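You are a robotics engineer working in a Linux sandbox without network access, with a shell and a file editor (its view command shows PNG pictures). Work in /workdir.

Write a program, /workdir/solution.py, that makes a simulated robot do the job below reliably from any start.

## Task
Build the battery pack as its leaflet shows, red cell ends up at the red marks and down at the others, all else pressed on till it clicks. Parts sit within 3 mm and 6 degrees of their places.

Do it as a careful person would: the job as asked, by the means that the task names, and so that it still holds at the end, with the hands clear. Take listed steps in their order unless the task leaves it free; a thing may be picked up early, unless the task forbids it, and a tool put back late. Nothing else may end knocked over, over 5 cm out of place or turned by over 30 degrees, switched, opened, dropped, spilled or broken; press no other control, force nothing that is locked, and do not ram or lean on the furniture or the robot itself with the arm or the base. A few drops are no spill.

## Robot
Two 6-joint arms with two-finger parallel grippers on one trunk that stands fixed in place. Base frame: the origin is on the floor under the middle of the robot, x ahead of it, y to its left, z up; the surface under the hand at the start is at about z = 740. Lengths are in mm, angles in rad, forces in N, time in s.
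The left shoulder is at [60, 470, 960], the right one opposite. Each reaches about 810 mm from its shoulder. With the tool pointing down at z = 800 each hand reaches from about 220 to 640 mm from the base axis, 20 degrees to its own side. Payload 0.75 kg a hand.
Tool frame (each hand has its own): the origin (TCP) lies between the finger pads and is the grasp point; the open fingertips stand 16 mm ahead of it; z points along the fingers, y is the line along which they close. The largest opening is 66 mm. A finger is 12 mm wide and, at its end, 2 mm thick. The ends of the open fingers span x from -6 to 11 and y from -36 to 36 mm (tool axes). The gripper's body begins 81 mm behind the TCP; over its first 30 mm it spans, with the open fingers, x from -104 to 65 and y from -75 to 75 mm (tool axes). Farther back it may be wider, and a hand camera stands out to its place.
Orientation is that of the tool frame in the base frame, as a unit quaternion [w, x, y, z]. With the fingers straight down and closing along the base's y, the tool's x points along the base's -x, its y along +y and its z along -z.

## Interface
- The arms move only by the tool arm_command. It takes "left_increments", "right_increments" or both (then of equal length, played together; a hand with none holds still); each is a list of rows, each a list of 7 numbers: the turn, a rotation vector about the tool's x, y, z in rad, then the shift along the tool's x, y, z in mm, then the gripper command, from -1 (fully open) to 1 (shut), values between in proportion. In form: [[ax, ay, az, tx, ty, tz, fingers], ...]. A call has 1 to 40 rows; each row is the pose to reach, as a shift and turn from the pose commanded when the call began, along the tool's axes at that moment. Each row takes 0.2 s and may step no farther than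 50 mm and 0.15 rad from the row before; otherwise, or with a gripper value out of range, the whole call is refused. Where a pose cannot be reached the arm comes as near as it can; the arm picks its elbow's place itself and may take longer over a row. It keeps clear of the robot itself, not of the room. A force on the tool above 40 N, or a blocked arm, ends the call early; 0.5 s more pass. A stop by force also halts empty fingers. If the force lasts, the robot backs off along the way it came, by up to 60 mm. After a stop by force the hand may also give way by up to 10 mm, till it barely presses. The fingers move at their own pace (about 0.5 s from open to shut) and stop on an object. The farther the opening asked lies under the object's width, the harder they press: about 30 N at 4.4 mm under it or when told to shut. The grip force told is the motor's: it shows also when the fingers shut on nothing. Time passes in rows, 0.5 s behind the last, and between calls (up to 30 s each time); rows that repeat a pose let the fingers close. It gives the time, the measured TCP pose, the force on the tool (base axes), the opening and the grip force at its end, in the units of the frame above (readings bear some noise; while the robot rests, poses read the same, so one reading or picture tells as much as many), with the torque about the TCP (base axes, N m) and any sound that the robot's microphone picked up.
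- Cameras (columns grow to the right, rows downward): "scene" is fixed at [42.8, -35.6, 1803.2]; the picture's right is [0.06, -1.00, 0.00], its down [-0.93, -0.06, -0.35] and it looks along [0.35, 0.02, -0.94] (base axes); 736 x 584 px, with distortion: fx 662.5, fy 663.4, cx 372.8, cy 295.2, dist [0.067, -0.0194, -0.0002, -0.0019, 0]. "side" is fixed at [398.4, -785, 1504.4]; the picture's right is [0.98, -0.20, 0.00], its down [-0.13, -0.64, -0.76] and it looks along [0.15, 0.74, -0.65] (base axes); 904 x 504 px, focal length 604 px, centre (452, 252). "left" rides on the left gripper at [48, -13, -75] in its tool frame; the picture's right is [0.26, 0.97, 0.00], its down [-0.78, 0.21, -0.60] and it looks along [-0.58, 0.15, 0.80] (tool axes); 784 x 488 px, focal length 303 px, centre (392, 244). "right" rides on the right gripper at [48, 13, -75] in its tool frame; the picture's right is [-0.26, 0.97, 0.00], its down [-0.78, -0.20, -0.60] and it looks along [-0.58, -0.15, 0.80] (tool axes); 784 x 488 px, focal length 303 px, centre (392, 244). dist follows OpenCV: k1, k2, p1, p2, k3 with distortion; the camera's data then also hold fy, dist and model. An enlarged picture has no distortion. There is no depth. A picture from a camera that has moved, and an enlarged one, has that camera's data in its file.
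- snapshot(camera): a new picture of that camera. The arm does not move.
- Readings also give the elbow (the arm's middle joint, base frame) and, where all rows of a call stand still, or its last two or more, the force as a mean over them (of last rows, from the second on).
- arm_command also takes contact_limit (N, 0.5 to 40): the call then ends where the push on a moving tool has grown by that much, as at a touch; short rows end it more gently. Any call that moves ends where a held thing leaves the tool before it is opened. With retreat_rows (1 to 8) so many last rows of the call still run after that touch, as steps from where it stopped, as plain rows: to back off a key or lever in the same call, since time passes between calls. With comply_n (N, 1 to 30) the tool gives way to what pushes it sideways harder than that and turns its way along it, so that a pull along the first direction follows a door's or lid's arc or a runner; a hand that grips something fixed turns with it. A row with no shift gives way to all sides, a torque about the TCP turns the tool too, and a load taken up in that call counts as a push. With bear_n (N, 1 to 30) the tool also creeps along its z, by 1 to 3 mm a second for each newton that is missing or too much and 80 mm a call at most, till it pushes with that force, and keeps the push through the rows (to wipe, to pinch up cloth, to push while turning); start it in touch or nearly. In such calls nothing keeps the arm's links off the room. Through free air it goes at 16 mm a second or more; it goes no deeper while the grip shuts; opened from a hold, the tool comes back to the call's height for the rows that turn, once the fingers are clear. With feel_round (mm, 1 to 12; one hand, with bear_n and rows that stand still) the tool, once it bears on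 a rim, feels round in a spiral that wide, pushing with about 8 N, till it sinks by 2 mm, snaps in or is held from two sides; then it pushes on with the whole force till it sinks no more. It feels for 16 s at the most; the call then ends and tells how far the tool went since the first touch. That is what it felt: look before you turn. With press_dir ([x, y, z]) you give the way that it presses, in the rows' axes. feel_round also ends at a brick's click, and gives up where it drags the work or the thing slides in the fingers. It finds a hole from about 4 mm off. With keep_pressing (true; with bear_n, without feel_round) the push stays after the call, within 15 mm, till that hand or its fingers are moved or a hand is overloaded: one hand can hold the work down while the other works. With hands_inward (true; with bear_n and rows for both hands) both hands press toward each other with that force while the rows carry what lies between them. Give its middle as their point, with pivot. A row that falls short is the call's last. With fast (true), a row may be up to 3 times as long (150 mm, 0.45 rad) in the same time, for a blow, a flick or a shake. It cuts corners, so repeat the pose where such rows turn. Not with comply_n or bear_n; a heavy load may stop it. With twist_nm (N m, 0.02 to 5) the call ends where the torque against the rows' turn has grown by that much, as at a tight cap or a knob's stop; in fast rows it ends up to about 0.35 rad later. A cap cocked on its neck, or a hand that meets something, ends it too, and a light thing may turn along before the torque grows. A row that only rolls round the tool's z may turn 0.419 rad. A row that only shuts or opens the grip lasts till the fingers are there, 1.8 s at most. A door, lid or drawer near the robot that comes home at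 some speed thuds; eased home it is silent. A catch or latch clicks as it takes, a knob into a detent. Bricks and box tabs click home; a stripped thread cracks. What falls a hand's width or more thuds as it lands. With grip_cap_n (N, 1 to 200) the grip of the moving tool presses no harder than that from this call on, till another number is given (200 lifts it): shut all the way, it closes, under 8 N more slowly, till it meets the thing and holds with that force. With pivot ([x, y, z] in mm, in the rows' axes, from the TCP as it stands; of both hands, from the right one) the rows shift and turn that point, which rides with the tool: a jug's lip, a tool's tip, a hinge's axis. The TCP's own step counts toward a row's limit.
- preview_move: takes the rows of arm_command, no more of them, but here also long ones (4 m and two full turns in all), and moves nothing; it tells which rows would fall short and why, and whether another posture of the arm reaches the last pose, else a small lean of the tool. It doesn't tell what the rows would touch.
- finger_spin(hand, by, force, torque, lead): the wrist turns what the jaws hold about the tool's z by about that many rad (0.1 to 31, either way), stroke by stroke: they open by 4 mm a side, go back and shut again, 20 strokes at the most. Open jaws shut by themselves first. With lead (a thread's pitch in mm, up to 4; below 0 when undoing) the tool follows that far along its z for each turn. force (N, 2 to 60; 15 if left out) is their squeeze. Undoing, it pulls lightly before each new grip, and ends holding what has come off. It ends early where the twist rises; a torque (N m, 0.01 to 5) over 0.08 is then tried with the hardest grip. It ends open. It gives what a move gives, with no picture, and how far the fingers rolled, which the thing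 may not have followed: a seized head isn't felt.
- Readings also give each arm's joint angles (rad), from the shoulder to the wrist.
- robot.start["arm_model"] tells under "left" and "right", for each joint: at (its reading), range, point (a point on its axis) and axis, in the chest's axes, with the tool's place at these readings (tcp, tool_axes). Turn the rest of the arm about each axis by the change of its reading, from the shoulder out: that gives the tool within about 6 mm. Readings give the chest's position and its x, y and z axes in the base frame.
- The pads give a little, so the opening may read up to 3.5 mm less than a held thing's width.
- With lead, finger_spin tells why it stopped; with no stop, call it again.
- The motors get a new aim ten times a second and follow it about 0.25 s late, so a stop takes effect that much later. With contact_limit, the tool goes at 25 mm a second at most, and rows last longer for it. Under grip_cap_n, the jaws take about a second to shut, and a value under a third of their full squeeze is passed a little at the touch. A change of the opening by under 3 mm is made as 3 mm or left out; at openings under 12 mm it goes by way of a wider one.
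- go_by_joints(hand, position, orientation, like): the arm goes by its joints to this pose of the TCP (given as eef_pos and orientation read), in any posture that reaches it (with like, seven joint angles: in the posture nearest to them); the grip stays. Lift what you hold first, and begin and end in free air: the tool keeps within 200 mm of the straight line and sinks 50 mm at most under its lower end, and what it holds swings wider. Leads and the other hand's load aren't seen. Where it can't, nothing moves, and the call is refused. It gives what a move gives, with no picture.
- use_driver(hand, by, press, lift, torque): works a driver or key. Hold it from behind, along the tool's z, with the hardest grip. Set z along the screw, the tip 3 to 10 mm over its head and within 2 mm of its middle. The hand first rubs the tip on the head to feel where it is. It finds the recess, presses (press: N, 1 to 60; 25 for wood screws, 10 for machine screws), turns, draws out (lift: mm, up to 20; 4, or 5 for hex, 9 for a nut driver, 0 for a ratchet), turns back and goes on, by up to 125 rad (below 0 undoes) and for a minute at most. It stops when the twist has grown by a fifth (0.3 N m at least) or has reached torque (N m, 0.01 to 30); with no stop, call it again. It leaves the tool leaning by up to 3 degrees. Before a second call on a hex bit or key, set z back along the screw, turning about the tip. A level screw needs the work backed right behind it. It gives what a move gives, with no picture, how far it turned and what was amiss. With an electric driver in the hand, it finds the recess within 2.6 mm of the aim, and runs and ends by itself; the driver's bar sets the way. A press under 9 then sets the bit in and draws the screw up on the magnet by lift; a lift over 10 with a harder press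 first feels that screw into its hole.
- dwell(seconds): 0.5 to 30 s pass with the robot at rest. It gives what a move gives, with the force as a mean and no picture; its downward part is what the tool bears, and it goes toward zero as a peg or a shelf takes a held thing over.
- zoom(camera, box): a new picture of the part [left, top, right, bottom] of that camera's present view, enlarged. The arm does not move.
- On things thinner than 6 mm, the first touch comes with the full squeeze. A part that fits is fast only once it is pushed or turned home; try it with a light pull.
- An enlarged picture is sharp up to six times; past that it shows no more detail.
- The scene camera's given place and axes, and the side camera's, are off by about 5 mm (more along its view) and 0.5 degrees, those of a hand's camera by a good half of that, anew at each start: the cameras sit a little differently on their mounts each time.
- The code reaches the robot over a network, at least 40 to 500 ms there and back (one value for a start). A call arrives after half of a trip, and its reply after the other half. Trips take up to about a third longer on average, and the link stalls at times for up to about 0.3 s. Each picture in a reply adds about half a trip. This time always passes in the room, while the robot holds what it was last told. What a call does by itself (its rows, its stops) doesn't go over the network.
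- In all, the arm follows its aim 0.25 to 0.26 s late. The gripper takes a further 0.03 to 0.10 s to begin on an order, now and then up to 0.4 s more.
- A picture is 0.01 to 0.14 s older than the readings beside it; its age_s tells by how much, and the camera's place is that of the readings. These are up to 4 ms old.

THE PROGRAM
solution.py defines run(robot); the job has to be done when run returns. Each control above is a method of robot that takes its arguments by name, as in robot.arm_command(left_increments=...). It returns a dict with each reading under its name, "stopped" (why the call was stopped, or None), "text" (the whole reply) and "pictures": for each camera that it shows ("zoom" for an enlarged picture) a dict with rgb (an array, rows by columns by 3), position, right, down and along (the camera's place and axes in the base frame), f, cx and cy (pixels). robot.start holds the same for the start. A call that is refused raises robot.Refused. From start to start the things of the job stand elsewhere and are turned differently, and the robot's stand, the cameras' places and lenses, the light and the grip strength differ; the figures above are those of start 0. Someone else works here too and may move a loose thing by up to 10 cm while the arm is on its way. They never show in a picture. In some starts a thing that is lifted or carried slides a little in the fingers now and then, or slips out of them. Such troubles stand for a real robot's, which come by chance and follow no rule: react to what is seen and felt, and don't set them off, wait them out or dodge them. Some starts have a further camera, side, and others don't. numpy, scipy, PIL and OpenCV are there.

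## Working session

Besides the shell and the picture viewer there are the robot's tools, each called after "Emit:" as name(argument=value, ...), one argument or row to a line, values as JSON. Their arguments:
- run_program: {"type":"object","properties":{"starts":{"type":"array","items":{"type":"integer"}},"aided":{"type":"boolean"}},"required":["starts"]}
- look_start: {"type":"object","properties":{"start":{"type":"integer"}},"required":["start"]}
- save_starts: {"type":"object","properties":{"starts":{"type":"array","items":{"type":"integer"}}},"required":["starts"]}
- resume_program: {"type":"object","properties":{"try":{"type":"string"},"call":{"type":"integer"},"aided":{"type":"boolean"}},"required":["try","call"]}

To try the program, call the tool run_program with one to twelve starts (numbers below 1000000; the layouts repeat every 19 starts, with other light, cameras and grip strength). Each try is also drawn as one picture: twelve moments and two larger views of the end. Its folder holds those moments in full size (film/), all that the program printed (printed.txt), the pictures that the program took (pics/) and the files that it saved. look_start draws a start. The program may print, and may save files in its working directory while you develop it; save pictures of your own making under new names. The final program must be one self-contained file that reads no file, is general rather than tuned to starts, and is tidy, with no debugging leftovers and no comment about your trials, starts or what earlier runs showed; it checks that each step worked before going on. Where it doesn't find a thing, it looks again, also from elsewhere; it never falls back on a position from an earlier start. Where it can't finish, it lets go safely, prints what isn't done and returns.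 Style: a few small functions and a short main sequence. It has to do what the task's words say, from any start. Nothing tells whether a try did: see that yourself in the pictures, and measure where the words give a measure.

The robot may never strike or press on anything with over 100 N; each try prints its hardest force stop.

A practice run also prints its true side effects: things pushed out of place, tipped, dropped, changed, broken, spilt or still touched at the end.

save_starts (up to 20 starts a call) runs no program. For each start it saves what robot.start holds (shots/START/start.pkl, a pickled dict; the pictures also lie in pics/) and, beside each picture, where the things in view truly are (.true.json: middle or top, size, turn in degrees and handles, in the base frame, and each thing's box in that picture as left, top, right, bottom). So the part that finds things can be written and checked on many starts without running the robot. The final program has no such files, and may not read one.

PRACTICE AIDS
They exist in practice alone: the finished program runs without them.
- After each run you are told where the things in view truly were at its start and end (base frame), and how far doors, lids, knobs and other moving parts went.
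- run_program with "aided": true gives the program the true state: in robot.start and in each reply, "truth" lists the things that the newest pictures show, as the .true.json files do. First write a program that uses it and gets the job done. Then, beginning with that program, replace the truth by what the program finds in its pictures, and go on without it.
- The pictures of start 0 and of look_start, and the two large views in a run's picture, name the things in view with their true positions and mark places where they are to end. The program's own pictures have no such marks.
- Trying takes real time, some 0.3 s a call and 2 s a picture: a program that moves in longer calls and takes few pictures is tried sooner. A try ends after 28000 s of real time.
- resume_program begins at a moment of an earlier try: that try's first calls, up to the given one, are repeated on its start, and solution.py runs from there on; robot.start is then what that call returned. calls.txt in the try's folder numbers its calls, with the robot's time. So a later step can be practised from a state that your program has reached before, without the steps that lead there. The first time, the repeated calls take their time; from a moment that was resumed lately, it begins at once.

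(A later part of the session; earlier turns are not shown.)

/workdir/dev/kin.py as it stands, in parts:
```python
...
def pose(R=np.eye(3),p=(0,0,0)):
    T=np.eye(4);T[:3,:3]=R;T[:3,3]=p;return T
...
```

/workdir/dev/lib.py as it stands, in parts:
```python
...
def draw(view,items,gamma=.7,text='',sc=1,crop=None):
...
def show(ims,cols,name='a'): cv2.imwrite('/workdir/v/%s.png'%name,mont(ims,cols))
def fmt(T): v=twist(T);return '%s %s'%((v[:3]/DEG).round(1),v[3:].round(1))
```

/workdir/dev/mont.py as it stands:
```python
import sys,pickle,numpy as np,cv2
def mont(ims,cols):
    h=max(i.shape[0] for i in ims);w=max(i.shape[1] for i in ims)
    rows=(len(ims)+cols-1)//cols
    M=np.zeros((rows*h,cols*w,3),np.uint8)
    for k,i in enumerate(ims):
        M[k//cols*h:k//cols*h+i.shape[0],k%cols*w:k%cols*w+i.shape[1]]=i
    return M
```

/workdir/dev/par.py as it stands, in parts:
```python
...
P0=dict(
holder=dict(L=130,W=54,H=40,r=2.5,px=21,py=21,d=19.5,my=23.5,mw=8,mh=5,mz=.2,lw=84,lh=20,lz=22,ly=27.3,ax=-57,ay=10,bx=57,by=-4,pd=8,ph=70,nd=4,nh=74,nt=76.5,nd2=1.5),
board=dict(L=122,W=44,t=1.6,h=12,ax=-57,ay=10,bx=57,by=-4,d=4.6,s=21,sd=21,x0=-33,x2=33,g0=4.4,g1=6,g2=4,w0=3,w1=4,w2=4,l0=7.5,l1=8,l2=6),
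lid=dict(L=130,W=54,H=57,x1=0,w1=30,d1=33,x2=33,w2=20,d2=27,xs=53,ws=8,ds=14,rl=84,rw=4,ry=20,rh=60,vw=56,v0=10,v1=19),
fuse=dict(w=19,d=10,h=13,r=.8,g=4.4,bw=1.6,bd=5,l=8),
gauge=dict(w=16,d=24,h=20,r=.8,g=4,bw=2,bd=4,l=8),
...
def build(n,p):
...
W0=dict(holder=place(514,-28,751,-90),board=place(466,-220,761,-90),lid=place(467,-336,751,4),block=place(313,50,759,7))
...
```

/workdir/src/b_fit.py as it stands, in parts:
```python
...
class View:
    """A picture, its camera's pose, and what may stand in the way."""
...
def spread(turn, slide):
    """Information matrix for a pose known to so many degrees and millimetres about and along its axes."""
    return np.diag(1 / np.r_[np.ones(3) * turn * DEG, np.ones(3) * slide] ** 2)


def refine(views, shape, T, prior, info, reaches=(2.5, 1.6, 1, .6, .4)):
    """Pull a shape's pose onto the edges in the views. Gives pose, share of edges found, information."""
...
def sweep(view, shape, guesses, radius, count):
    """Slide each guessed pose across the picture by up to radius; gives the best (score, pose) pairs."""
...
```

```bash
cd /workdir && ls && ls runs && cat src/a_geom.py src/b_fit.py
```

```text
dev
pics
runs
shots
solution.py
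src
start0
v
002_start0
003_start0
004_start0
005_start0
006_start1
006_start4
import itertools

import cv2
import numpy as np
from scipy.spatial.transform import Rotation

# ---------------------------------------------------------------- poses (mm, rad)

X, Y, Z = np.eye(3)
DEG = np.pi / 180
norm = np.linalg.norm


def pose(turn=(0, 0, 0), at=(0, 0, 0)):
    """A 4x4 pose from a rotation vector or matrix and a position."""
    turn = np.asarray(turn, float)
    T = np.eye(4)
    T[:3, :3] = cv2.Rodrigues(turn)[0] if turn.ndim == 1 else turn
    T[:3, 3] = at
    return T


def shift(x=0, y=0, z=0):
    return pose(at=(x, y, z))


def inv(T):
    return pose(T[:3, :3].T, -T[:3, :3].T @ T[:3, 3])


def apply(T, points):
    return np.asarray(points, float) @ T[:3, :3].T + T[:3, 3]


def twist(T):
    """Rotation vector and position of a pose, as six numbers."""
    return np.r_[Rotation.from_matrix(T[:3, :3]).as_rotvec(), T[:3, 3]]


def untwist(v):
    return pose(v[:3], v[3:])


def unit(v):
    return v / (norm(v, axis=-1, keepdims=True) + 1e-12)


# ---------------------------------------------------------------- shapes

class Shape:
    """Convex solids, and short pieces of the edges that a camera may see on them.

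    A row of edges holds middle, direction, the two faces' normals, length and
    whether the edge also shows when it is not on the outline.
    """

    def __init__(self, edges, solids=()):
        self.edges, self.solids = edges, list(solids)

    def __add__(self, other):
        return Shape(np.vstack([self.edges, other.edges]), self.solids + other.solids)

    def at(self, T):
        edges = self.edges.copy()
        edges[:, :12] = (edges[:, :12].reshape(-1, 3) @ T[:3, :3].T).reshape(-1, 12)
        edges[:, :3] += T[:3, 3]
        return Shape(edges, [(apply(T, corners), planes @ inv(T)) for corners, planes in self.solids])

    def corners(self):
        return np.vstack([corners for corners, _ in self.solids])


NOTHING = Shape(np.zeros((0, 14)))


def cut(a, b, n1, n2, crisp):
    """Edges from a to b, cut into pieces of about 2.5 mm."""
    length = norm(b - a, axis=1)
    count = np.ceil(length / 2.513).astype(int)
    i = np.repeat(np.arange(len(a)), count)
    t = np.concatenate([(np.arange(n) + .5) / n for n in count])[:, None]
    return np.c_[a[i] + t * (b - a)[i], unit(b - a)[i], n1[i], n2[i], length[i] / count[i], crisp[i]]


def rect(w, d, z, r=0):
    """A rectangle at height z, its corners rounded by r."""
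    arc = np.array([0, 30, 60, 90] if r else [0]) * DEG
    return np.array([[sx * (w / 2 - r) + r * np.cos(a + k * np.pi / 2),
                      sy * (d / 2 - r) + r * np.sin(a + k * np.pi / 2), z]
                     for k, (sx, sy) in enumerate([(1, 1), (-1, 1), (-1, -1), (1, -1)]) for a in arc])


def circle(diameter, z, n=24):
    a = np.arange(n) * 2 * np.pi / n
    return np.c_[diameter / 2 * np.cos(a), diameter / 2 * np.sin(a), np.full(n, z)]


def solid(*rings):
    """The convex solid through these rings, listed from the bottom up."""
    v = np.array(rings)
    nxt = np.roll(v, -1, 1)
    side = unit(np.cross(nxt[1:] - v[:-1], v[1:] - nxt[:-1]))
    cap = np.broadcast_to(Z, v[:1].shape)
    faces = np.concatenate([-cap, side, cap])
    a, b, n1, n2 = (np.concatenate(pair).reshape(-1, 3) for pair in (
        (v, v[:-1]), (nxt, v[1:]), (faces[:-1], side), (faces[1:], np.roll(side, 1, 1))))
    normals = np.vstack([side.reshape(-1, 3), -Z, Z])
    corners = v.reshape(-1, 3)
    planes = np.c_[normals, -(corners @ normals.T).max(0)]
    return Shape(cut(a, b, n1, n2, (n1 * n2).sum(1) < .75), [(corners, planes)])


def box(w, d, z0, z1, r=0):
    if not r:
        return solid(rect(w, d, z0), rect(w, d, z1))
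    steps = [(r * (1 - np.sin(a)), r * (1 - np.cos(a))) for a in np.array([10, 45, 90]) * DEG]
    heights = [(i, z0 + h) for i, h in steps] + [(i, z1 - h) for i, h in steps[::-1]]
    return solid(*[rect(w - 2 * i, d - 2 * i, z, r - i) for i, z in heights])


def rod(*levels, n=24):
    """A round solid from (diameter, height) pairs."""
    return solid(*[circle(diameter, z, n) for diameter, z in levels])


def mark(ring):
    """The outline of a hole or a print on a face that looks up."""
    up = np.broadcast_to(Z, ring.shape)
    return Shape(cut(ring, np.roll(ring, -1, 0), up, up, np.ones(len(ring))))


def row(shape, *places):
    return sum((shape.at(shift(*place)) for place in places), NOTHING)


def hidden(points, eye, solids, grow=-.15):
    """Which points have one of the solids between them and the eye."""
    out = np.zeros(len(points), bool)
    for _, planes in solids:
        here = points @ planes[:, :3].T + planes[:, 3] - grow
        slope = planes[:, :3] @ eye + planes[:, 3] - grow - here
        t = -here / np.where(abs(slope) < 1e-9, 1e-9, slope)
        out |= np.where(slope < 0, t, 0).max(1).clip(0) < np.where(slope >= 0, t, 1).min(1).clip(None, 1)
    return out


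# ---------------------------------------------------------------- fitting shapes to pictures

class View:
    """A picture, its camera's pose, and what may stand in the way."""

    def __init__(self, picture, T=None, screen=NOTHING):
        self.rgb, self.f = picture["rgb"], picture["f"]
        self.centre = np.array([picture["cx"], picture["cy"]]) - .5
        self.size = np.array(self.rgb.shape[1::-1])
        self.T = camera_pose(picture) if T is None else T
        self.screen = screen
        self.tone = cv2.GaussianBlur(np.log(self.rgb.astype(np.float32) + 25), (0, 0), 1.0)

    def project(self, points):
        local = apply(inv(self.T), points)
        return local[..., :2] / local[..., 2:].clip(1) * self.f + self.centre

    def cast(self, uv, height):
        """Where the rays through these pixels meet a level plane."""
        uv = np.asarray(uv, float)
        rays = np.concatenate([(uv - self.centre) / self.f, np.ones_like(uv[..., :1])], -1) @ self.T[:3, :3].T
        return self.T[:3, 3] + rays * (height - self.T[2, 3]) / rays[..., 2:]

    def scale(self, point):
        """Pixels per millimetre at a point."""
        return self.f / max(apply(inv(self.T), point)[2], 1)

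    def edges(self, shape, T):
        """The edge pieces in sight: point on the shape, pixel, normal, length in pixels."""
        e, eye = shape.edges, apply(inv(T), self.T[:3, 3])
        sight = unit(eye - e[:, :3])
        a, b = (sight * e[:, 6:9]).sum(1), (sight * e[:, 9:12]).sum(1)
        e = e[(a * b < 0) | ((e[:, 13] > 0) & (np.minimum(a, b) > .08))]
        uv = self.project(apply(T, e[:, :3]))
        along = self.project(apply(T, e[:, :3] + e[:, 3:6] * e[:, 12:13])) - uv
        keep = ((uv > 3) & (uv < self.size - 4)).all(1)
        keep[keep] = ~hidden(e[keep, :3], eye, shape.solids)
        keep[keep] = ~hidden(apply(T, e[keep, :3]), self.T[:3, 3], self.screen.solids, .1)
        return e[keep, :3], uv[keep], unit(along[keep]) @ [[0, 1], [-1, 0]], norm(along[keep], axis=1)

    def nearest_edge(self, uv, normal, length, reach):
        """How far along each normal the likeliest edge lies, and how clear it is (0 to 1)."""
        steps = np.arange(-np.ceil(reach) - 2, np.ceil(reach) + 3)
        across = uv[:, None] + steps[:, None] * normal[:, None]
        along = (normal @ [[0, -1], [1, 0]] * length[:, None])[:, None]
        profile = sum(cv2.remap(self.tone, (across + k * along).astype(np.float32), None, cv2.INTER_LINEAR,
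                                borderMode=cv2.BORDER_REPLICATE) for k in np.linspace(-.4, .4, 5)) / 5
        slope = norm(profile[:, 2:] - profile[:, :-2], axis=2)
        before, peak, after = slope[:, :-2], slope[:, 1:-1], slope[:, 2:]
        clear = peak ** 2 / (peak ** 2 + .1 ** 2) * (peak >= np.maximum(before, after))
        offset = steps[2:-2] + ((before - after) / np.minimum(before - 2 * peak + after, -1e-6) / 2).clip(-1, 1)
        best = (clear * peak ** .25 * np.exp(-(offset / reach) ** 2)).argmax(1)
        rows = np.arange(len(uv))
        return offset[rows, best], clear[rows, best]

    def edge_maps(self, shrink):
        """How clearly an edge with each of eight normals shows, in a picture so much smaller."""
        tone = cv2.resize(self.tone, None, fx=1 / shrink, fy=1 / shrink, interpolation=cv2.INTER_AREA)
        gx, gy = (cv2.Sobel(tone, cv2.CV_32F, i, 1 - i) / 4 for i in (1, 0))
        xx, xy, yy = ((a * b).sum(2) for a, b in ((gx, gx), (gx, gy), (gy, gy)))
        maps = [((xx - yy) * np.cos(2 * a) + 2 * xy * np.sin(2 * a) - .4 * (xx + yy)).clip(0) / (xx + yy + .02)
                for a in np.arange(8) * np.pi / 8]
        return [cv2.GaussianBlur(m.astype(np.float32), (0, 0), 1.0) for m in maps]


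def camera_pose(picture):
    axes = np.c_[picture["right"], picture["down"], picture["along"]]
    return pose(Rotation.from_matrix(axes).as_matrix(), picture["position"])


def spread(turn, slide):
    """Information matrix for a pose known to so many degrees and millimetres about and along its axes."""
    return np.diag(1 / np.r_[np.ones(3) * turn * DEG, np.ones(3) * slide] ** 2)


def refine(views, shape, T, prior, info, reaches=(2.5, 1.6, 1, .6, .4)):
    """Pull a shape's pose onto the edges in the views. Gives pose, share of edges found, information."""
    for reach in reaches:
        found = []
        for view in views:
            points, uv, normal, length = view.edges(shape, T)
            if len(points) > 5:
                scale = view.scale(apply(T, points.mean(0)))
                pixels = max(reach * scale, 2.5)
                offset, clear = view.nearest_edge(uv, normal, length, pixels)
                found.append((view, points, normal, (uv * normal).sum(1) + offset, clear, length, scale, pixels))
        if not found:
            return T, 0., 0 * info
        for _ in range(3):
            seen, pull, hits, total = np.zeros((6, 6)), np.zeros(6), 0, 0
            for view, points, normal, target, clear, length, scale, pixels in found:
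                local = inv(view.T) @ T
                p = apply(local, points)
                miss = target - (view.project(apply(T, points)) * normal).sum(1)
                grad = np.c_[normal, -(normal * p[:, :2]).sum(1) / p[:, 2]] * view.f / p[:, 2:] @ local[:3, :3]
                J = np.c_[np.cross(points, grad), grad]
                sigma = .4 + .1 * scale
                w = clear * length / scale / 5 / sigma ** 2 / (1 + (miss / (.4 * pixels)) ** 2) ** 2
                seen += J.T @ (J * w[:, None])
                pull += J.T @ (miss * w)
                hits += (clear * length * np.exp(-(miss / (2 * sigma)) ** 2)).sum()
                total += length.sum()
            T = T @ untwist(np.linalg.solve(seen + info, pull - info @ twist(inv(prior) @ T)))
    return T, hits / total, seen


def sweep(view, shape, guesses, radius, count):
    """Slide each guessed pose across the picture by up to radius; gives the best (score, pose) pairs."""
    middle = shape.edges[:, :3].mean(0)
    scale = view.scale(apply(guesses[0], middle))
    shrink = max(scale / 2, 1)
    r = int(radius * scale / shrink) + 1
    maps = [np.pad(m, r + 1) for m in view.edge_maps(shrink)]
    results = []
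    for T in guesses:
        _, uv, normal, length = view.edges(shape, T)
        kinds = np.round(np.arctan2(normal[:, 1], normal[:, 0]) * 8 / np.pi).astype(int) % 8
        score = np.zeros((2 * r + 1, 2 * r + 1), np.float32)
        for (u, v), kind, w in zip(np.round((uv + .5) / shrink + .5).astype(int), kinds, length.astype(np.float32)):
            score += w * maps[kind][v:v + 2 * r + 1, u:u + 2 * r + 1]
        score /= length.sum() + 10 * scale
        tops = np.argwhere(score >= cv2.dilate(score, np.ones((5, 5))))
        for v, u in tops[np.argsort(-score[tuple(tops.T)])[:count]]:
            results.append((score[v, u], pose(at=view.T[:3, :2] @ [u - r, v - r] * shrink / scale) @ T))
    return sorted(results, key=lambda pair: -pair[0])[:count]
```

```bash
cd /workdir && cat dev/lib.py dev/kin.py dev/x4.py dev/par.py
```

```text
import sys,glob,json,pickle,time
sys.path.insert(0,'/workdir/dev')
from mont import mont
for _f in sorted(glob.glob('/workdir/src/*.py')): exec(compile(open(_f).read(),_f,'exec'))
np.set_printoptions(suppress=True,linewidth=200,precision=2)
def rundir(n): return sorted(glob.glob('/workdir/runs/%03d_*'%n))[0]
def pic(run,n):
    f=glob.glob(rundir(run)+'/pics/%03d_*.png'%n)[0];p=json.load(open(f[:-4]+'.json'));p['rgb']=cv2.imread(f)[:,:,::-1].copy();return p
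def draw(view,items,gamma=.7,text='',sc=1,crop=None):
    im=(255*(view.rgb[:,:,::-1]/255)**gamma).astype(np.uint8).copy()
    if sc!=1: im=cv2.resize(im,None,fx=sc,fy=sc,interpolation=cv2.INTER_CUBIC if sc>1 else cv2.INTER_AREA)
    for k,(shape,T) in enumerate(items):
        _,uv,n,l=view.edges(shape,T);t=n@[[0,-1],[1,0]]*l[:,None]*.25
        for a,b in zip(uv-t,uv+t): cv2.line(im,tuple((((a+.5)*sc-.5)*16).astype(int)),tuple((((b+.5)*sc-.5)*16).astype(int)),[(255,0,255),(0,255,0),(255,255,0),(0,0,255)][k%4],1,cv2.LINE_AA,4)
    if crop is not None:
        u,v=(view.project(crop[0])*sc).astype(int);r=crop[1];im=np.pad(im,((r,r),(r,r),(0,0)));u=np.clip(u,0,im.shape[1]-2*r);v=np.clip(v,0,im.shape[0]-2*r);im=im[v:v+2*r,u:u+2*r].copy()
    cv2.putText(im,text,(5,18),0,.55,(0,0,255),2)
    return im
def show(ims,cols,name='a'): cv2.imwrite('/workdir/v/%s.png'%name,mont(ims,cols))
def fmt(T): v=twist(T);return '%s %s'%((v[:3]/DEG).round(1),v[3:].round(1))
import numpy as np, cv2, pickle, time
from scipy.spatial.transform import Rotation as Ro
def rot(v): return cv2.Rodrigues(np.asarray(v,float))[0]
def rotvec(R): return Ro.from_matrix(R).as_rotvec()
def pose(R=np.eye(3),p=(0,0,0)):
    T=np.eye(4);T[:3,:3]=R;T[:3,3]=p;return T
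def inv(T): return pose(T[:3,:3].T,-T[:3,:3].T@T[:3,3])
def Rx(a): return rot([a,0,0])
def Ry(a): return rot([0,a,0])
def Rz(a): return rot([0,0,a])
SIDE={'left':1,'right':-1}
R0=np.array([[0,0,1],[0,1,0],[-1,0,0.]])
def fk(h,q):
    s=-SIDE[h]
    A=Rz(s*q[0]);B=A@Ry(q[1]);C=B@Ry(q[2]-np.pi/2)
    R=C@Rx(s*q[3])@Ry(q[4])@Rx(s*q[5])
    p=np.array([60,470*SIDE[h],960])+B@[60,0,300]+C@[300,0,0]+R@[199.7,0,0]
    return pose(R@R0,p)
def ik(h,T):
    s=-SIDE[h]
    w=T[:3,3]-199.7*T[:3,2]-[60,470*SIDE[h],960];d=np.linalg.norm(w)
    if d>604: return None
    L=np.hypot(60,300);r=np.hypot(w[0],w[1]);e=np.arctan2(w[2],r)
    a=np.arccos((L*L+d*d-9e4)/(2*L*d));b=np.arccos((9e4+d*d-L*L)/(600*d))
    q0=np.arctan2(w[1],w[0]);q1=np.pi/2-e-a-np.arctan2(60,300);p=b-e
    M=(Rz(q0)@Ry(p)).T@T[:3,:3]@R0.T
    q4=np.arccos(M[0,0]);q3=np.arctan2(M[1,0],-M[2,0]);q5=np.arctan2(M[0,1],M[0,2])
    return np.array([s*q0,q1,p-q1+np.pi/2,s*q3,q4,s*q5])
def read(r,h):
    w,x,y,z=r[h+'_orientation'];return pose(Ro.from_quat([x,y,z,w]).as_matrix(),r[h+'_eef_pos'])
def joints(r,h): return np.delete(r[h+'_joint angles'],2)
def tool(p,head,tilt,roll=0):
    """tool leaning towards heading by tilt; roll 0 = camera on the lower side"""
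    return pose(Rz(np.radians(head))@Ry(np.radians(90-tilt))@R0@Rz(np.radians(roll)),p)
class Rb:
    def __init__(s,robot):
        s.robot=robot;s.r=robot.start;s.cmd={h:read(s.r,h) for h in SIDE};s.g={h:-1 for h in SIDE};s.log=[]
    def call(s,name,**k):
        t=time.time();r=getattr(s.robot,name)(**k)
        if 't' in r: s.r=r
        s.log.append(dict(name=name,args=k,wall=time.time()-t,cmd={h:s.cmd[h].copy() for h in SIDE},r={a:b for a,b in r.items() if a!='pictures'},pics=list(r.get('pictures',{}))))
        return r
    def rows(s,h,Ts,g=None,**k):
        if g is not None: s.g[h]=g
        for i in range(0,len(Ts),40):
            I=inv(s.cmd[h]);rows=[[*rotvec((I@T)[:3,:3]),*(I@T)[:3,3],s.g[h]] for T in Ts[i:i+40]]
            s.cmd[h]=Ts[i:i+40][-1]
            r=s.call('arm_command',**{h+'_increments':[[float(x) for x in w] for w in rows]},**k)
        return r
    def line(s,h,T,step=40,hold=0,**k):
        A=s.cmd[h];v=rotvec(A[:3,:3].T@T[:3,:3]);n=int(max(np.linalg.norm(v)/.13,np.linalg.norm(T[:3,3]-A[:3,3])/step))+1
        return s.rows(h,[pose(A[:3,:3]@rot(v*t),A[:3,3]+t*(T[:3,3]-A[:3,3])) for t in np.arange(1,n+1)/n]+[T]*hold,**k)
    def jline(s,h,T,**k):
        a=ik(h,s.cmd[h]);b=ik(h,T);n=1
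        while 1:
            Ts=[fk(h,a+(b-a)*t) for t in np.arange(n+1)/n];Ts[0]=s.cmd[h]
            if all(np.linalg.norm((inv(A)@B)[:3,3])<45 and np.linalg.norm(rotvec((inv(A)@B)[:3,:3]))<.14 for A,B in zip(Ts,Ts[1:])): break
            n+=1
        return s.rows(h,Ts[1:],**k)
    def err(s,h):
        T=read(s.r,h);C=s.cmd[h];q=ik(h,C)
        return 'dp %s dr %s dq %s F %s'%((T[:3,3]-C[:3,3]).round(1),np.degrees(rotvec(T[:3,:3]@C[:3,:3].T)).round(1),np.degrees(joints(s.r,h)-q).round(2),s.r[h+'_ft_force'])
    def save(s): pickle.dump(s.log,open('log.pkl','wb'))
np.set_printoptions(suppress=True,linewidth=200)
def camT(p): 
    R=np.array([p['right'],p['down'],p['along']],float).T;u,_,v=np.linalg.svd(R);return pose(u@v,p['position'])
def handcam(h):
    s=SIDE[h];p=np.array([48,-13*s,-75.]);z=np.array([-.58,.15*s,.80]);z/=np.linalg.norm(z);x=np.array([.26*s,.97,0]);x-=z*(x@z);x/=np.linalg.norm(x)
    return pose(np.c_[x,np.cross(z,x),z],p)
def aim(h,X,head,tilt,roll,dist):
    T=tool([0,0,0],head,tilt,roll);C=T@handcam(h);T[:3,3]=np.array(X)-dist*C[:3,2]-C[:3,3];return T
def zoomat(b,h,X,half):
    Y=(inv(read(b.r,h)@handcam(h))@[*X,1])[:3];u,v=Y[:2]/Y[2]*303.3+[392,244];w=max(half/Y[2]*303.3,41)
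    return b.call('zoom',camera=h,box=[int(max(u-w*1.6,0)),int(max(v-w,0)),int(min(u+w*1.6,784)),int(min(v+w,488))])
def settle(b,h,T):
    b.jline(h,T);q=ik(h,T);A=np.radians([.3,1.6,.8,.4,.5,.3]);q=q-np.radians([0,.7,0,0,0,0])
    b.rows(h,[fk(h,q+A*k) for k in (1,1,-.9,-.9,.8,.8,-.7,-.7,.6,.6,0,0)])
def jac(h,q):
    T=fk(h,q);J=np.zeros((6,6))
    for i in range(6):
        d=np.zeros(6);d[i]=1e-5;U=fk(h,q+d);J[:3,i]=(U[:3,3]-T[:3,3])/1e-5;J[3:,i]=rotvec(U[:3,:3]@T[:3,:3].T)/1e-5
    return J
def run(robot):
    b=Rb(robot)
    try: main(b)
    finally: b.save()
def main(b):
    b.jline('left',tool([330,480,1000],0,0));h='right';H=(514,-30,790)
    rng=np.random.default_rng(0)
    def shot(tag): zoomat(b,h,H,60);b.log[-1]['tag']=tag;b.log[-1]['r']=b.log[-2]['r']
    T=aim(h,H,10,35,-170,175);b.jline(h,T);shot('arrive')
    for i in range(8): b.line(h,T);shot('same')
    for i in range(3): b.call('dwell',seconds=1);shot('dwell')
    for i in range(3): b.line(h,T,hold=9);shot('same10')
    # integral correction
    for target in ([0,0,0],[3,0,-5],[3,3,-5],[0,0,5]):
        G=T.copy();G[:3,3]+=target
        for i in range(7):
            M=read(b.r,h);C=b.cmd[h]
            b.line(h,pose(rot(.7*rotvec(G[:3,:3]@M[:3,:3].T))@C[:3,:3],C[:3,3]+.7*(G[:3,3]-M[:3,3])),hold=1);shot('int');b.log[-1]['goal']=G
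    # descents
    for rep in range(3):
        U=T.copy();U[2,3]+=40;b.line(h,U);shot('up')
        for i in range(8):
            U=U.copy();U[2,3]-=5;b.line(h,U,step=(6,2,1)[rep]);shot('down')
    n=0
    while n<36:
        roll=rng.choice([0,180,90,-90])+rng.uniform(-20,20);T=aim(h,H,rng.uniform(-20,110),rng.uniform(15,55),roll,rng.uniform(170,260));q=ik(h,T)
        if q is None or abs(q[5])>2.95 or abs(q[3])>2.9 or q[4]>2.1 or q[4]<.2 or q[1]>1.15 or T[2,3]<880: continue
        b.jline(h,T);shot('rand');n+=1
from lib import *
from scipy.optimize import least_squares
import lib
P0=dict(
holder=dict(L=130,W=54,H=40,r=2.5,px=21,py=21,d=19.5,my=23.5,mw=8,mh=5,mz=.2,lw=84,lh=20,lz=22,ly=27.3,ax=-57,ay=10,bx=57,by=-4,pd=8,ph=70,nd=4,nh=74,nt=76.5,nd2=1.5),
board=dict(L=122,W=44,t=1.6,h=12,ax=-57,ay=10,bx=57,by=-4,d=4.6,s=21,sd=21,x0=-33,x2=33,g0=4.4,g1=6,g2=4,w0=3,w1=4,w2=4,l0=7.5,l1=8,l2=6),
lid=dict(L=130,W=54,H=57,x1=0,w1=30,d1=33,x2=33,w2=20,d2=27,xs=53,ws=8,ds=14,rl=84,rw=4,ry=20,rh=60,vw=56,v0=10,v1=19),
fuse=dict(w=19,d=10,h=13,r=.8,g=4.4,bw=1.6,bd=5,l=8),
gauge=dict(w=16,d=24,h=20,r=.8,g=4,bw=2,bd=4,l=8),
block=dict(w=26,d=30,h=21,r=1.2,sp=7,sw=2,sl=24),
button=dict(w=14,d=22,h=9,r=1.2,bw=6,bd=12,l=8,c=1,cl=2),
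cell=dict(d=18.2,h=65,c=.8,red=9,d0=14,d1=7))
FRONT=pose(X*np.pi/2)
def blade(p): return solid(rect(p['bw']*.4,p['bd']*.55,-p['l']),rect(p['bw'],p['bd'],-p['l']+2),rect(p['bw'],p['bd'],0))
def build(n,p):
    g=type('P',(),p)
    if n=='holder':
        post=rod((g.pd,g.H),(g.pd,g.ph))+rod((g.nd,g.ph),(g.nd,g.nh),(g.nd2,g.nt),n=12)
        return box(g.L,g.W,0,g.H,g.r)+row(mark(circle(g.d,g.H)),*[(i*g.px,j*g.py) for i in range(-2,3) for j in(-.5,.5)])+row(mark(rect(g.mw,g.mh,g.H+g.mz)),*[(i*g.px,-g.my) for i in range(-2,3)])+mark(rect(g.lw,g.lh,g.ly)).at(shift(z=g.lz)@FRONT)+row(post,(g.ax,g.ay),(g.bx,g.by))
    if n=='board':
        s=box(g.L,g.W,0,g.t)+row(mark(circle(g.d,g.t,12)),(g.ax,g.ay),(g.bx,g.by))
        for x,a,w,l in((g.x0,g.g0,g.w0,g.l0),(0,g.g1,g.w1,g.l1),(g.x2,g.g2,g.w2,g.l2)): s+=(box(g.s,g.sd,g.t,g.h)+row(mark(rect(w,l,g.h)),(-a,),(a,))).at(shift(x))
        return s
    if n=='lid':
        return box(g.L,g.W,0,g.H)+row(mark(rect(g.w1,g.d1,g.H)),(g.x1,))+row(mark(rect(g.w2,g.d2,g.H)),(g.x2,))+row(mark(rect(g.ws,g.ds,g.H)),(g.xs,),(-g.xs,))+row(box(g.rl,g.rw,g.H,g.rh),(0,g.ry),(0,-g.ry))
    if n in('fuse','gauge'): return box(g.w,g.d,0,g.h,g.r)+row(blade(p),(g.g,),(-g.g,))
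    if n=='block': return box(g.w,g.d,0,g.h,g.r)+row(mark(rect(g.sw,g.sl,g.h)),(-g.sp,),(0,),(g.sp,))
    if n=='button': return box(g.w,g.d,0,g.h,g.r)+solid(rect(g.bw-2*g.c,g.bd-2*g.c,-g.l),rect(g.bw,g.bd,-g.l+g.cl),rect(g.bw,g.bd,0))
    if n=='cell': return rod((g.d-2*g.c,-g.h/2),(g.d,g.c-g.h/2),(g.d,g.h/2-g.c),(g.d-2*g.c,g.h/2))+mark(circle(g.d1,g.h/2))
def place(x,y,z,yaw,lie=None):
    T=pose(Z*yaw*DEG,(x,y,z));return T if lie is None else T@pose(lie*np.pi/2)
W0=dict(holder=place(514,-28,751,-90),board=place(466,-220,761,-90),lid=place(467,-336,751,4),block=place(313,50,759,7))
VIEWS=dict(holder=[(4,n) for n in(105,112,119,126,133,140,147)]+[(5,n) for n in (94,100,106)]+[(2,11)],
 board=[(4,n) for n in(18,25,33,40,47,55,62)],lid=[(4,n) for n in(70,77,84,91,98)],
 block=[(4,154),(4,161),(5,76),(5,82),(5,88)],button=[(4,154),(4,161),(5,76),(5,82),(5,88)],fuse=[(5,9),(5,15),(4,140),(4,105)],gauge=[(5,n) for n in(22,34,40,46)])
def locate(v,shape,Ts,rad=40):
    c=sweep(v,shape,Ts,rad,6)
    r=[refine([v],shape,T,T,spread(6,20),(4,3,2.5,2,1.6,1,.6,.4)) for _,T in c]
    return max(r,key=lambda x:x[1])
if __name__=='__main__':
    st={}
    for n in ('holder','board','lid'):
        s=build(n,P0[n]);ims=[]
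        for r,k in VIEWS[n]:
            v=View(pic(r,k));T,q,_=locate(v,s,[W0[n]@pose(Z*a*DEG) for a in(-4,-2,0,2,4)]);st[n,r,k]=T
            print(n,k,fmt(T),round(q,2));ims.append(draw(v,[(s,T)],text=str(k),sc=.6))
        show(ims,4,n)
    pickle.dump(st,open('dev/st.pkl','wb'))
```

```bash
cd /workdir && ls dev && ls runs/006_start1/pics | head -5 && ls runs/006_start1/pics | wc -l && ls runs/006_start1 && cat > dev/an6.py <<'E'
from lib import *
import par
from par import build,P0
P=dict(P0['holder']);P.update(L=130,W=54,H=44,r=3,d=20.4,my=23.25,mw=8.75,mh=5,mz=.2,lw=88.3,lh=14,lz=25.4,ly=27.2,pd=7.7,ph=72.5,nd=3.7,nh=76.8,nt=80.8,nd2=1)
H=build('holder',P)
out={}
for s in (1,4):
    d='/workdir/runs/006_start%d'%s
    log=[e for e in pickle.load(open(d+'/log.pkl','rb')) if e['name']=='zoom']
    fs=sorted(glob.glob(d+'/pics/*_zoom.png'));print(len(log),len(fs))
    res=[];ims=[];prev=None
    for e,f in zip(log,fs):
        p=json.load(open(f[:-4]+'.json'));p['rgb']=cv2.imread(f)[:,:,::-1].copy()
        v=View(p);W=par.W0['holder']
        c=sweep(v,H,[W@pose(Z*a*DEG) for a in(-6,-3,0,3,6)],40,4)
        r=[refine([v],H,T,T,spread(6,20),(4,3,2.5,2,1.6,1,.6,.4,.4)) for _,T in c]
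        T,q,info=max(r,key=lambda x:x[1])
        res.append(dict(e=e,T=T,q=q,info=info,cam=v.T));print(e['tag'],fmt(T),round(q,2))
        if e['tag']=='rand' or len(res)==1: ims.append(draw(v,[(H,T)],text=str(len(res)),sc=.33))
    out[s]=res;show(ims,7,'s%d'%s)
pickle.dump(out,open('/workdir/dev/an6.pkl','wb'))
E
cd dev && time python an6.py > an6.txt; head -112 an6.txt
```

```text
e1.py
kin.py
lib.py
m.py
mont.py
opt.py
opt2.py
opt3.py
par.py
st.pkl
tr.py
x1.py
x2.py
x3.py
x4.py
000_left.json
000_left.png
000_right.json
000_right.png
000_scene.json
220
calls.txt
film
film.png
log.pkl
pics
printed.txt
solution.py
106 106
arrive [ -0.1  -0.9 -87.4] [509.3 -28.8 748.5] 0.68
same [  0.5  -1.3 -87.4] [509.8 -28.8 748.8] 0.68
same [  1.2  -1.7 -87.5] [509.8 -28.6 749.2] 0.68
same [  1.3  -1.8 -87.5] [510.  -28.6 749.2] 0.68
same [  1.2  -1.7 -87.5] [509.9 -28.6 749.2] 0.68
same [  0.2  -1.1 -87.4] [509.4 -28.8 748.8] 0.68
same [  1.3  -1.8 -87.5] [510.2 -28.6 749.2] 0.68
same [  0.6  -1.4 -87.4] [509.7 -28.7 749. ] 0.68
same [  1.1  -1.6 -87.4] [510.  -28.6 749.1] 0.68
dwell [  0.8  -1.5 -87.4] [509.8 -28.7 749. ] 0.68
dwell [  0.7  -1.4 -87.4] [509.8 -28.8 748.8] 0.68
dwell [  1.3  -1.8 -87.5] [510.2 -28.7 749.1] 0.68
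same10 [  1.   -1.6 -87.4] [510.  -28.8 749. ] 0.68
same10 [  1.2  -1.7 -87.4] [509.8 -28.7 749.2] 0.68
same10 [  1.2  -1.6 -87.4] [509.8 -28.7 749.2] 0.68
int [  1.3  -1.7 -87.5] [509.9 -28.6 749.3] 0.68
int [  1.2  -1.7 -87.4] [509.9 -28.8 749.3] 0.68
int [  1.3  -1.5 -87.5] [510.  -28.6 749. ] 0.68
int [  1.2  -1.5 -87.4] [510.  -28.7 749.1] 0.68
int [  1.1  -1.5 -87.5] [510.  -28.8 749.1] 0.69
int [  1.1  -1.6 -87.4] [510.1 -28.8 749.1] 0.68
int [  1.1  -1.6 -87.4] [509.9 -28.9 749.1] 0.67
int [  1.2  -1.7 -87.4] [509.9 -28.6 749.1] 0.67
int [  0.9  -1.5 -87.4] [509.8 -28.9 749.1] 0.67
int [  0.9  -1.5 -87.4] [510.  -29.1 749.3] 0.67
int [  1.   -1.7 -87.4] [509.8 -29.3 749.1] 0.66
int [  0.9  -1.6 -87.4] [509.8 -28.9 749. ] 0.67
int [  1.   -1.5 -87.5] [509.8 -28.9 748.9] 0.67
int [  1.   -1.4 -87.5] [510.  -28.7 749.2] 0.66
int [  0.8  -1.5 -87.4] [509.9 -29.3 748.8] 0.67
int [  0.8  -1.5 -87.4] [510.1 -29.2 749.2] 0.67
int [  0.7  -1.6 -87.4] [510.1 -29.  749. ] 0.66
int [  0.7  -1.5 -87.4] [510.  -29.  748.9] 0.65
int [  0.9  -1.7 -87.4] [510.2 -29.  749.1] 0.65
int [  0.8  -1.7 -87.4] [510.  -29.1 749.1] 0.66
int [  0.7  -1.4 -87.4] [509.5 -29.1 749.2] 0.67
int [  1.2  -1.7 -87.4] [510.1 -28.7 749.3] 0.65
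int [  1.1  -1.5 -87.4] [509.7 -28.6 749.2] 0.67
int [  1.3  -1.6 -87.4] [510.  -28.7 749.3] 0.69
int [  1.3  -1.7 -87.4] [509.9 -28.5 749.2] 0.68
int [  1.4  -1.7 -87.4] [509.9 -28.5 749.3] 0.68
int [  1.3  -1.8 -87.4] [510.  -28.8 749.4] 0.68
int [  1.2  -1.7 -87.4] [509.9 -28.8 749.4] 0.68
up [ -0.3  -0.5 -87.3] [508.5 -28.5 748.6] 0.71
down [ -0.3  -0.5 -87.3] [508.6 -28.7 748.4] 0.71
down [ -0.5  -0.4 -87.3] [508.5 -28.7 748.3] 0.73
down [ -0.4  -0.4 -87.3] [508.5 -28.9 748.6] 0.72
down [ -0.4  -0.5 -87.3] [508.8 -28.9 748.4] 0.72
down [ -0.5  -0.5 -87.3] [508.6 -28.9 748.4] 0.72
down [ -0.4  -0.5 -87.3] [508.5 -29.  748.3] 0.71
down [ -0.4  -0.5 -87.3] [508.7 -28.9 748.4] 0.7
down [  0.9  -1.6 -87.4] [509.9 -28.8 749.1] 0.69
up [ -0.3  -0.4 -87.3] [508.1 -28.5 748.4] 0.71
down [ -0.2  -0.5 -87.3] [508.6 -28.5 748.4] 0.71
down [ -0.4  -0.4 -87.3] [508.7 -28.9 748.4] 0.73
down [ -0.4  -0.5 -87.3] [508.8 -29.  748.4] 0.73
down [ -0.4  -0.5 -87.3] [508.7 -28.9 748.2] 0.73
down [ -0.4  -0.5 -87.3] [508.8 -28.9 748.4] 0.72
down [ -0.4  -0.5 -87.3] [508.6 -28.7 748.4] 0.72
down [ -0.4  -0.5 -87.3] [508.8 -28.9 748.5] 0.69
down [  0.1  -0.9 -87.4] [509.3 -28.8 748.8] 0.68
up [ -0.3  -0.4 -87.3] [508.6 -28.5 748.4] 0.71
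down [ -0.4  -0.4 -87.3] [508.4 -28.6 748.3] 0.72
down [ -0.5  -0.4 -87.3] [508.6 -28.7 748.4] 0.73
down [ -0.5  -0.5 -87.3] [508.6 -28.8 748.2] 0.73
down [ -0.4  -0.5 -87.3] [508.7 -28.7 748.3] 0.73
down [ -0.4  -0.5 -87.3] [508.9 -28.9 748.4] 0.72
down [ -0.4  -0.6 -87.3] [509.  -29.1 748.4] 0.71
down [  1.2  -1.7 -87.4] [510.2 -28.8 749.2] 0.68
down [  1.1  -1.7 -87.4] [510.1 -28.7 749. ] 0.68
rand [  0.9   0.3 -87.3] [506.6 -20.4 749.8] 0.65
rand [  1.6  -2.6 -89.4] [520.7 -30.5 754.8] 0.75
rand [  1.5  -1.2 -87.9] [517.  -28.3 749.7] 0.8
rand [  1.4  -1.3 -87.9] [516.1 -28.6 750. ] 0.75
rand [  2.   -1.2 -88.1] [517.1 -21.6 753.6] 0.74
rand [  2.1  -1.1 -88.1] [518.4 -25.9 749.9] 0.84
rand [  0.3  -1.7 -87.4] [508.1 -29.9 747.2] 0.77
rand [  1.8  -1.4 -88.4] [512.6 -28.5 750.6] 0.72
rand [  1.   -0.6 -87.8] [517.1 -22.8 749.9] 0.76
rand [ -0.3   0.  -87.1] [506.9 -27.6 748.1] 0.74
rand [  0.4  -3.4 -89.8] [519.1 -36.5 749.1] 0.7
rand [  0.8  -2.7 -89.6] [518.9 -34.8 749.8] 0.73
rand [  3.6  -1.1 -88.3] [521.3 -22.5 755.8] 0.88
rand [  0.3  -0.8 -87.4] [517.  -25.7 749.2] 0.8
rand [  1.7  -1.8 -88.9] [514.2 -30.5 749.5] 0.71
rand [  0.9   0.1 -87.3] [506.2 -21.2 749.7] 0.67
rand [  0.4  -1.3 -88.2] [516.5 -26.1 751.9] 0.76
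rand [  1.7  -2.2 -89. ] [520.  -27.2 755.4] 0.76
rand [  3.3  -1.8 -88.3] [519.1 -25.6 750.9] 0.82
rand [  0.6  -1.2 -88. ] [517.2 -25.  751.7] 0.76
rand [  0.1  -0.8 -87.4] [515.  -27.8 749.7] 0.82
rand [  1.1  -1.3 -87.2] [506.7 -27.4 745.6] 0.7
rand [  2.3  -1.1 -88.8] [519.8 -22.7 754.2] 0.69
rand [  2.   -2.2 -89.5] [520.9 -29.2 749.9] 0.83
rand [  2.4  -1.9 -88.8] [519.1 -25.2 754.6] 0.74
rand [  1.1  -0.4 -87.5] [507.  -22.6 751.5] 0.69
rand [  2.6  -0.8 -88.6] [516.4 -20.8 753.6] 0.64
rand [ -1.4  -1.8 -88.4] [510.4 -30.1 748.2] 0.72
rand [  1.7  -0.7 -87.8] [511.  -27.7 750.3] 0.73
rand [  1.5  -0.5 -87.7] [508.8 -24.7 751.1] 0.7
rand [  2.5  -1.6 -89.2] [518.7 -27.3 750. ] 0.84
rand [  2.5  -1.1 -88.3] [516.7 -21.6 753.3] 0.71
rand [  1.9  -2.8 -90.1] [522.2 -31.6 753.2] 0.73
rand [  1.9  -0.8 -88. ] [510.8 -26.6 751. ] 0.74
rand [  2.2  -2.1 -89.1] [519.7 -26.6 754.4] 0.75
rand [  1.8  -1.1 -88. ] [516.4 -28.2 749.6] 0.82
106 106
arrive [ -1.6  -0.7 -89.5] [510.2 -40.  756.7] 0.67
same [ -1.6  -0.7 -89.5] [510.1 -39.9 756.7] 0.67
same [ -1.6  -0.7 -89.5] [510.2 -39.9 756.7] 0.66
same [ -1.7  -0.7 -89.5] [510.1 -39.9 756.7] 0.67
real	0m56.098s
user	0m55.577s
sys	0m0.267s
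```

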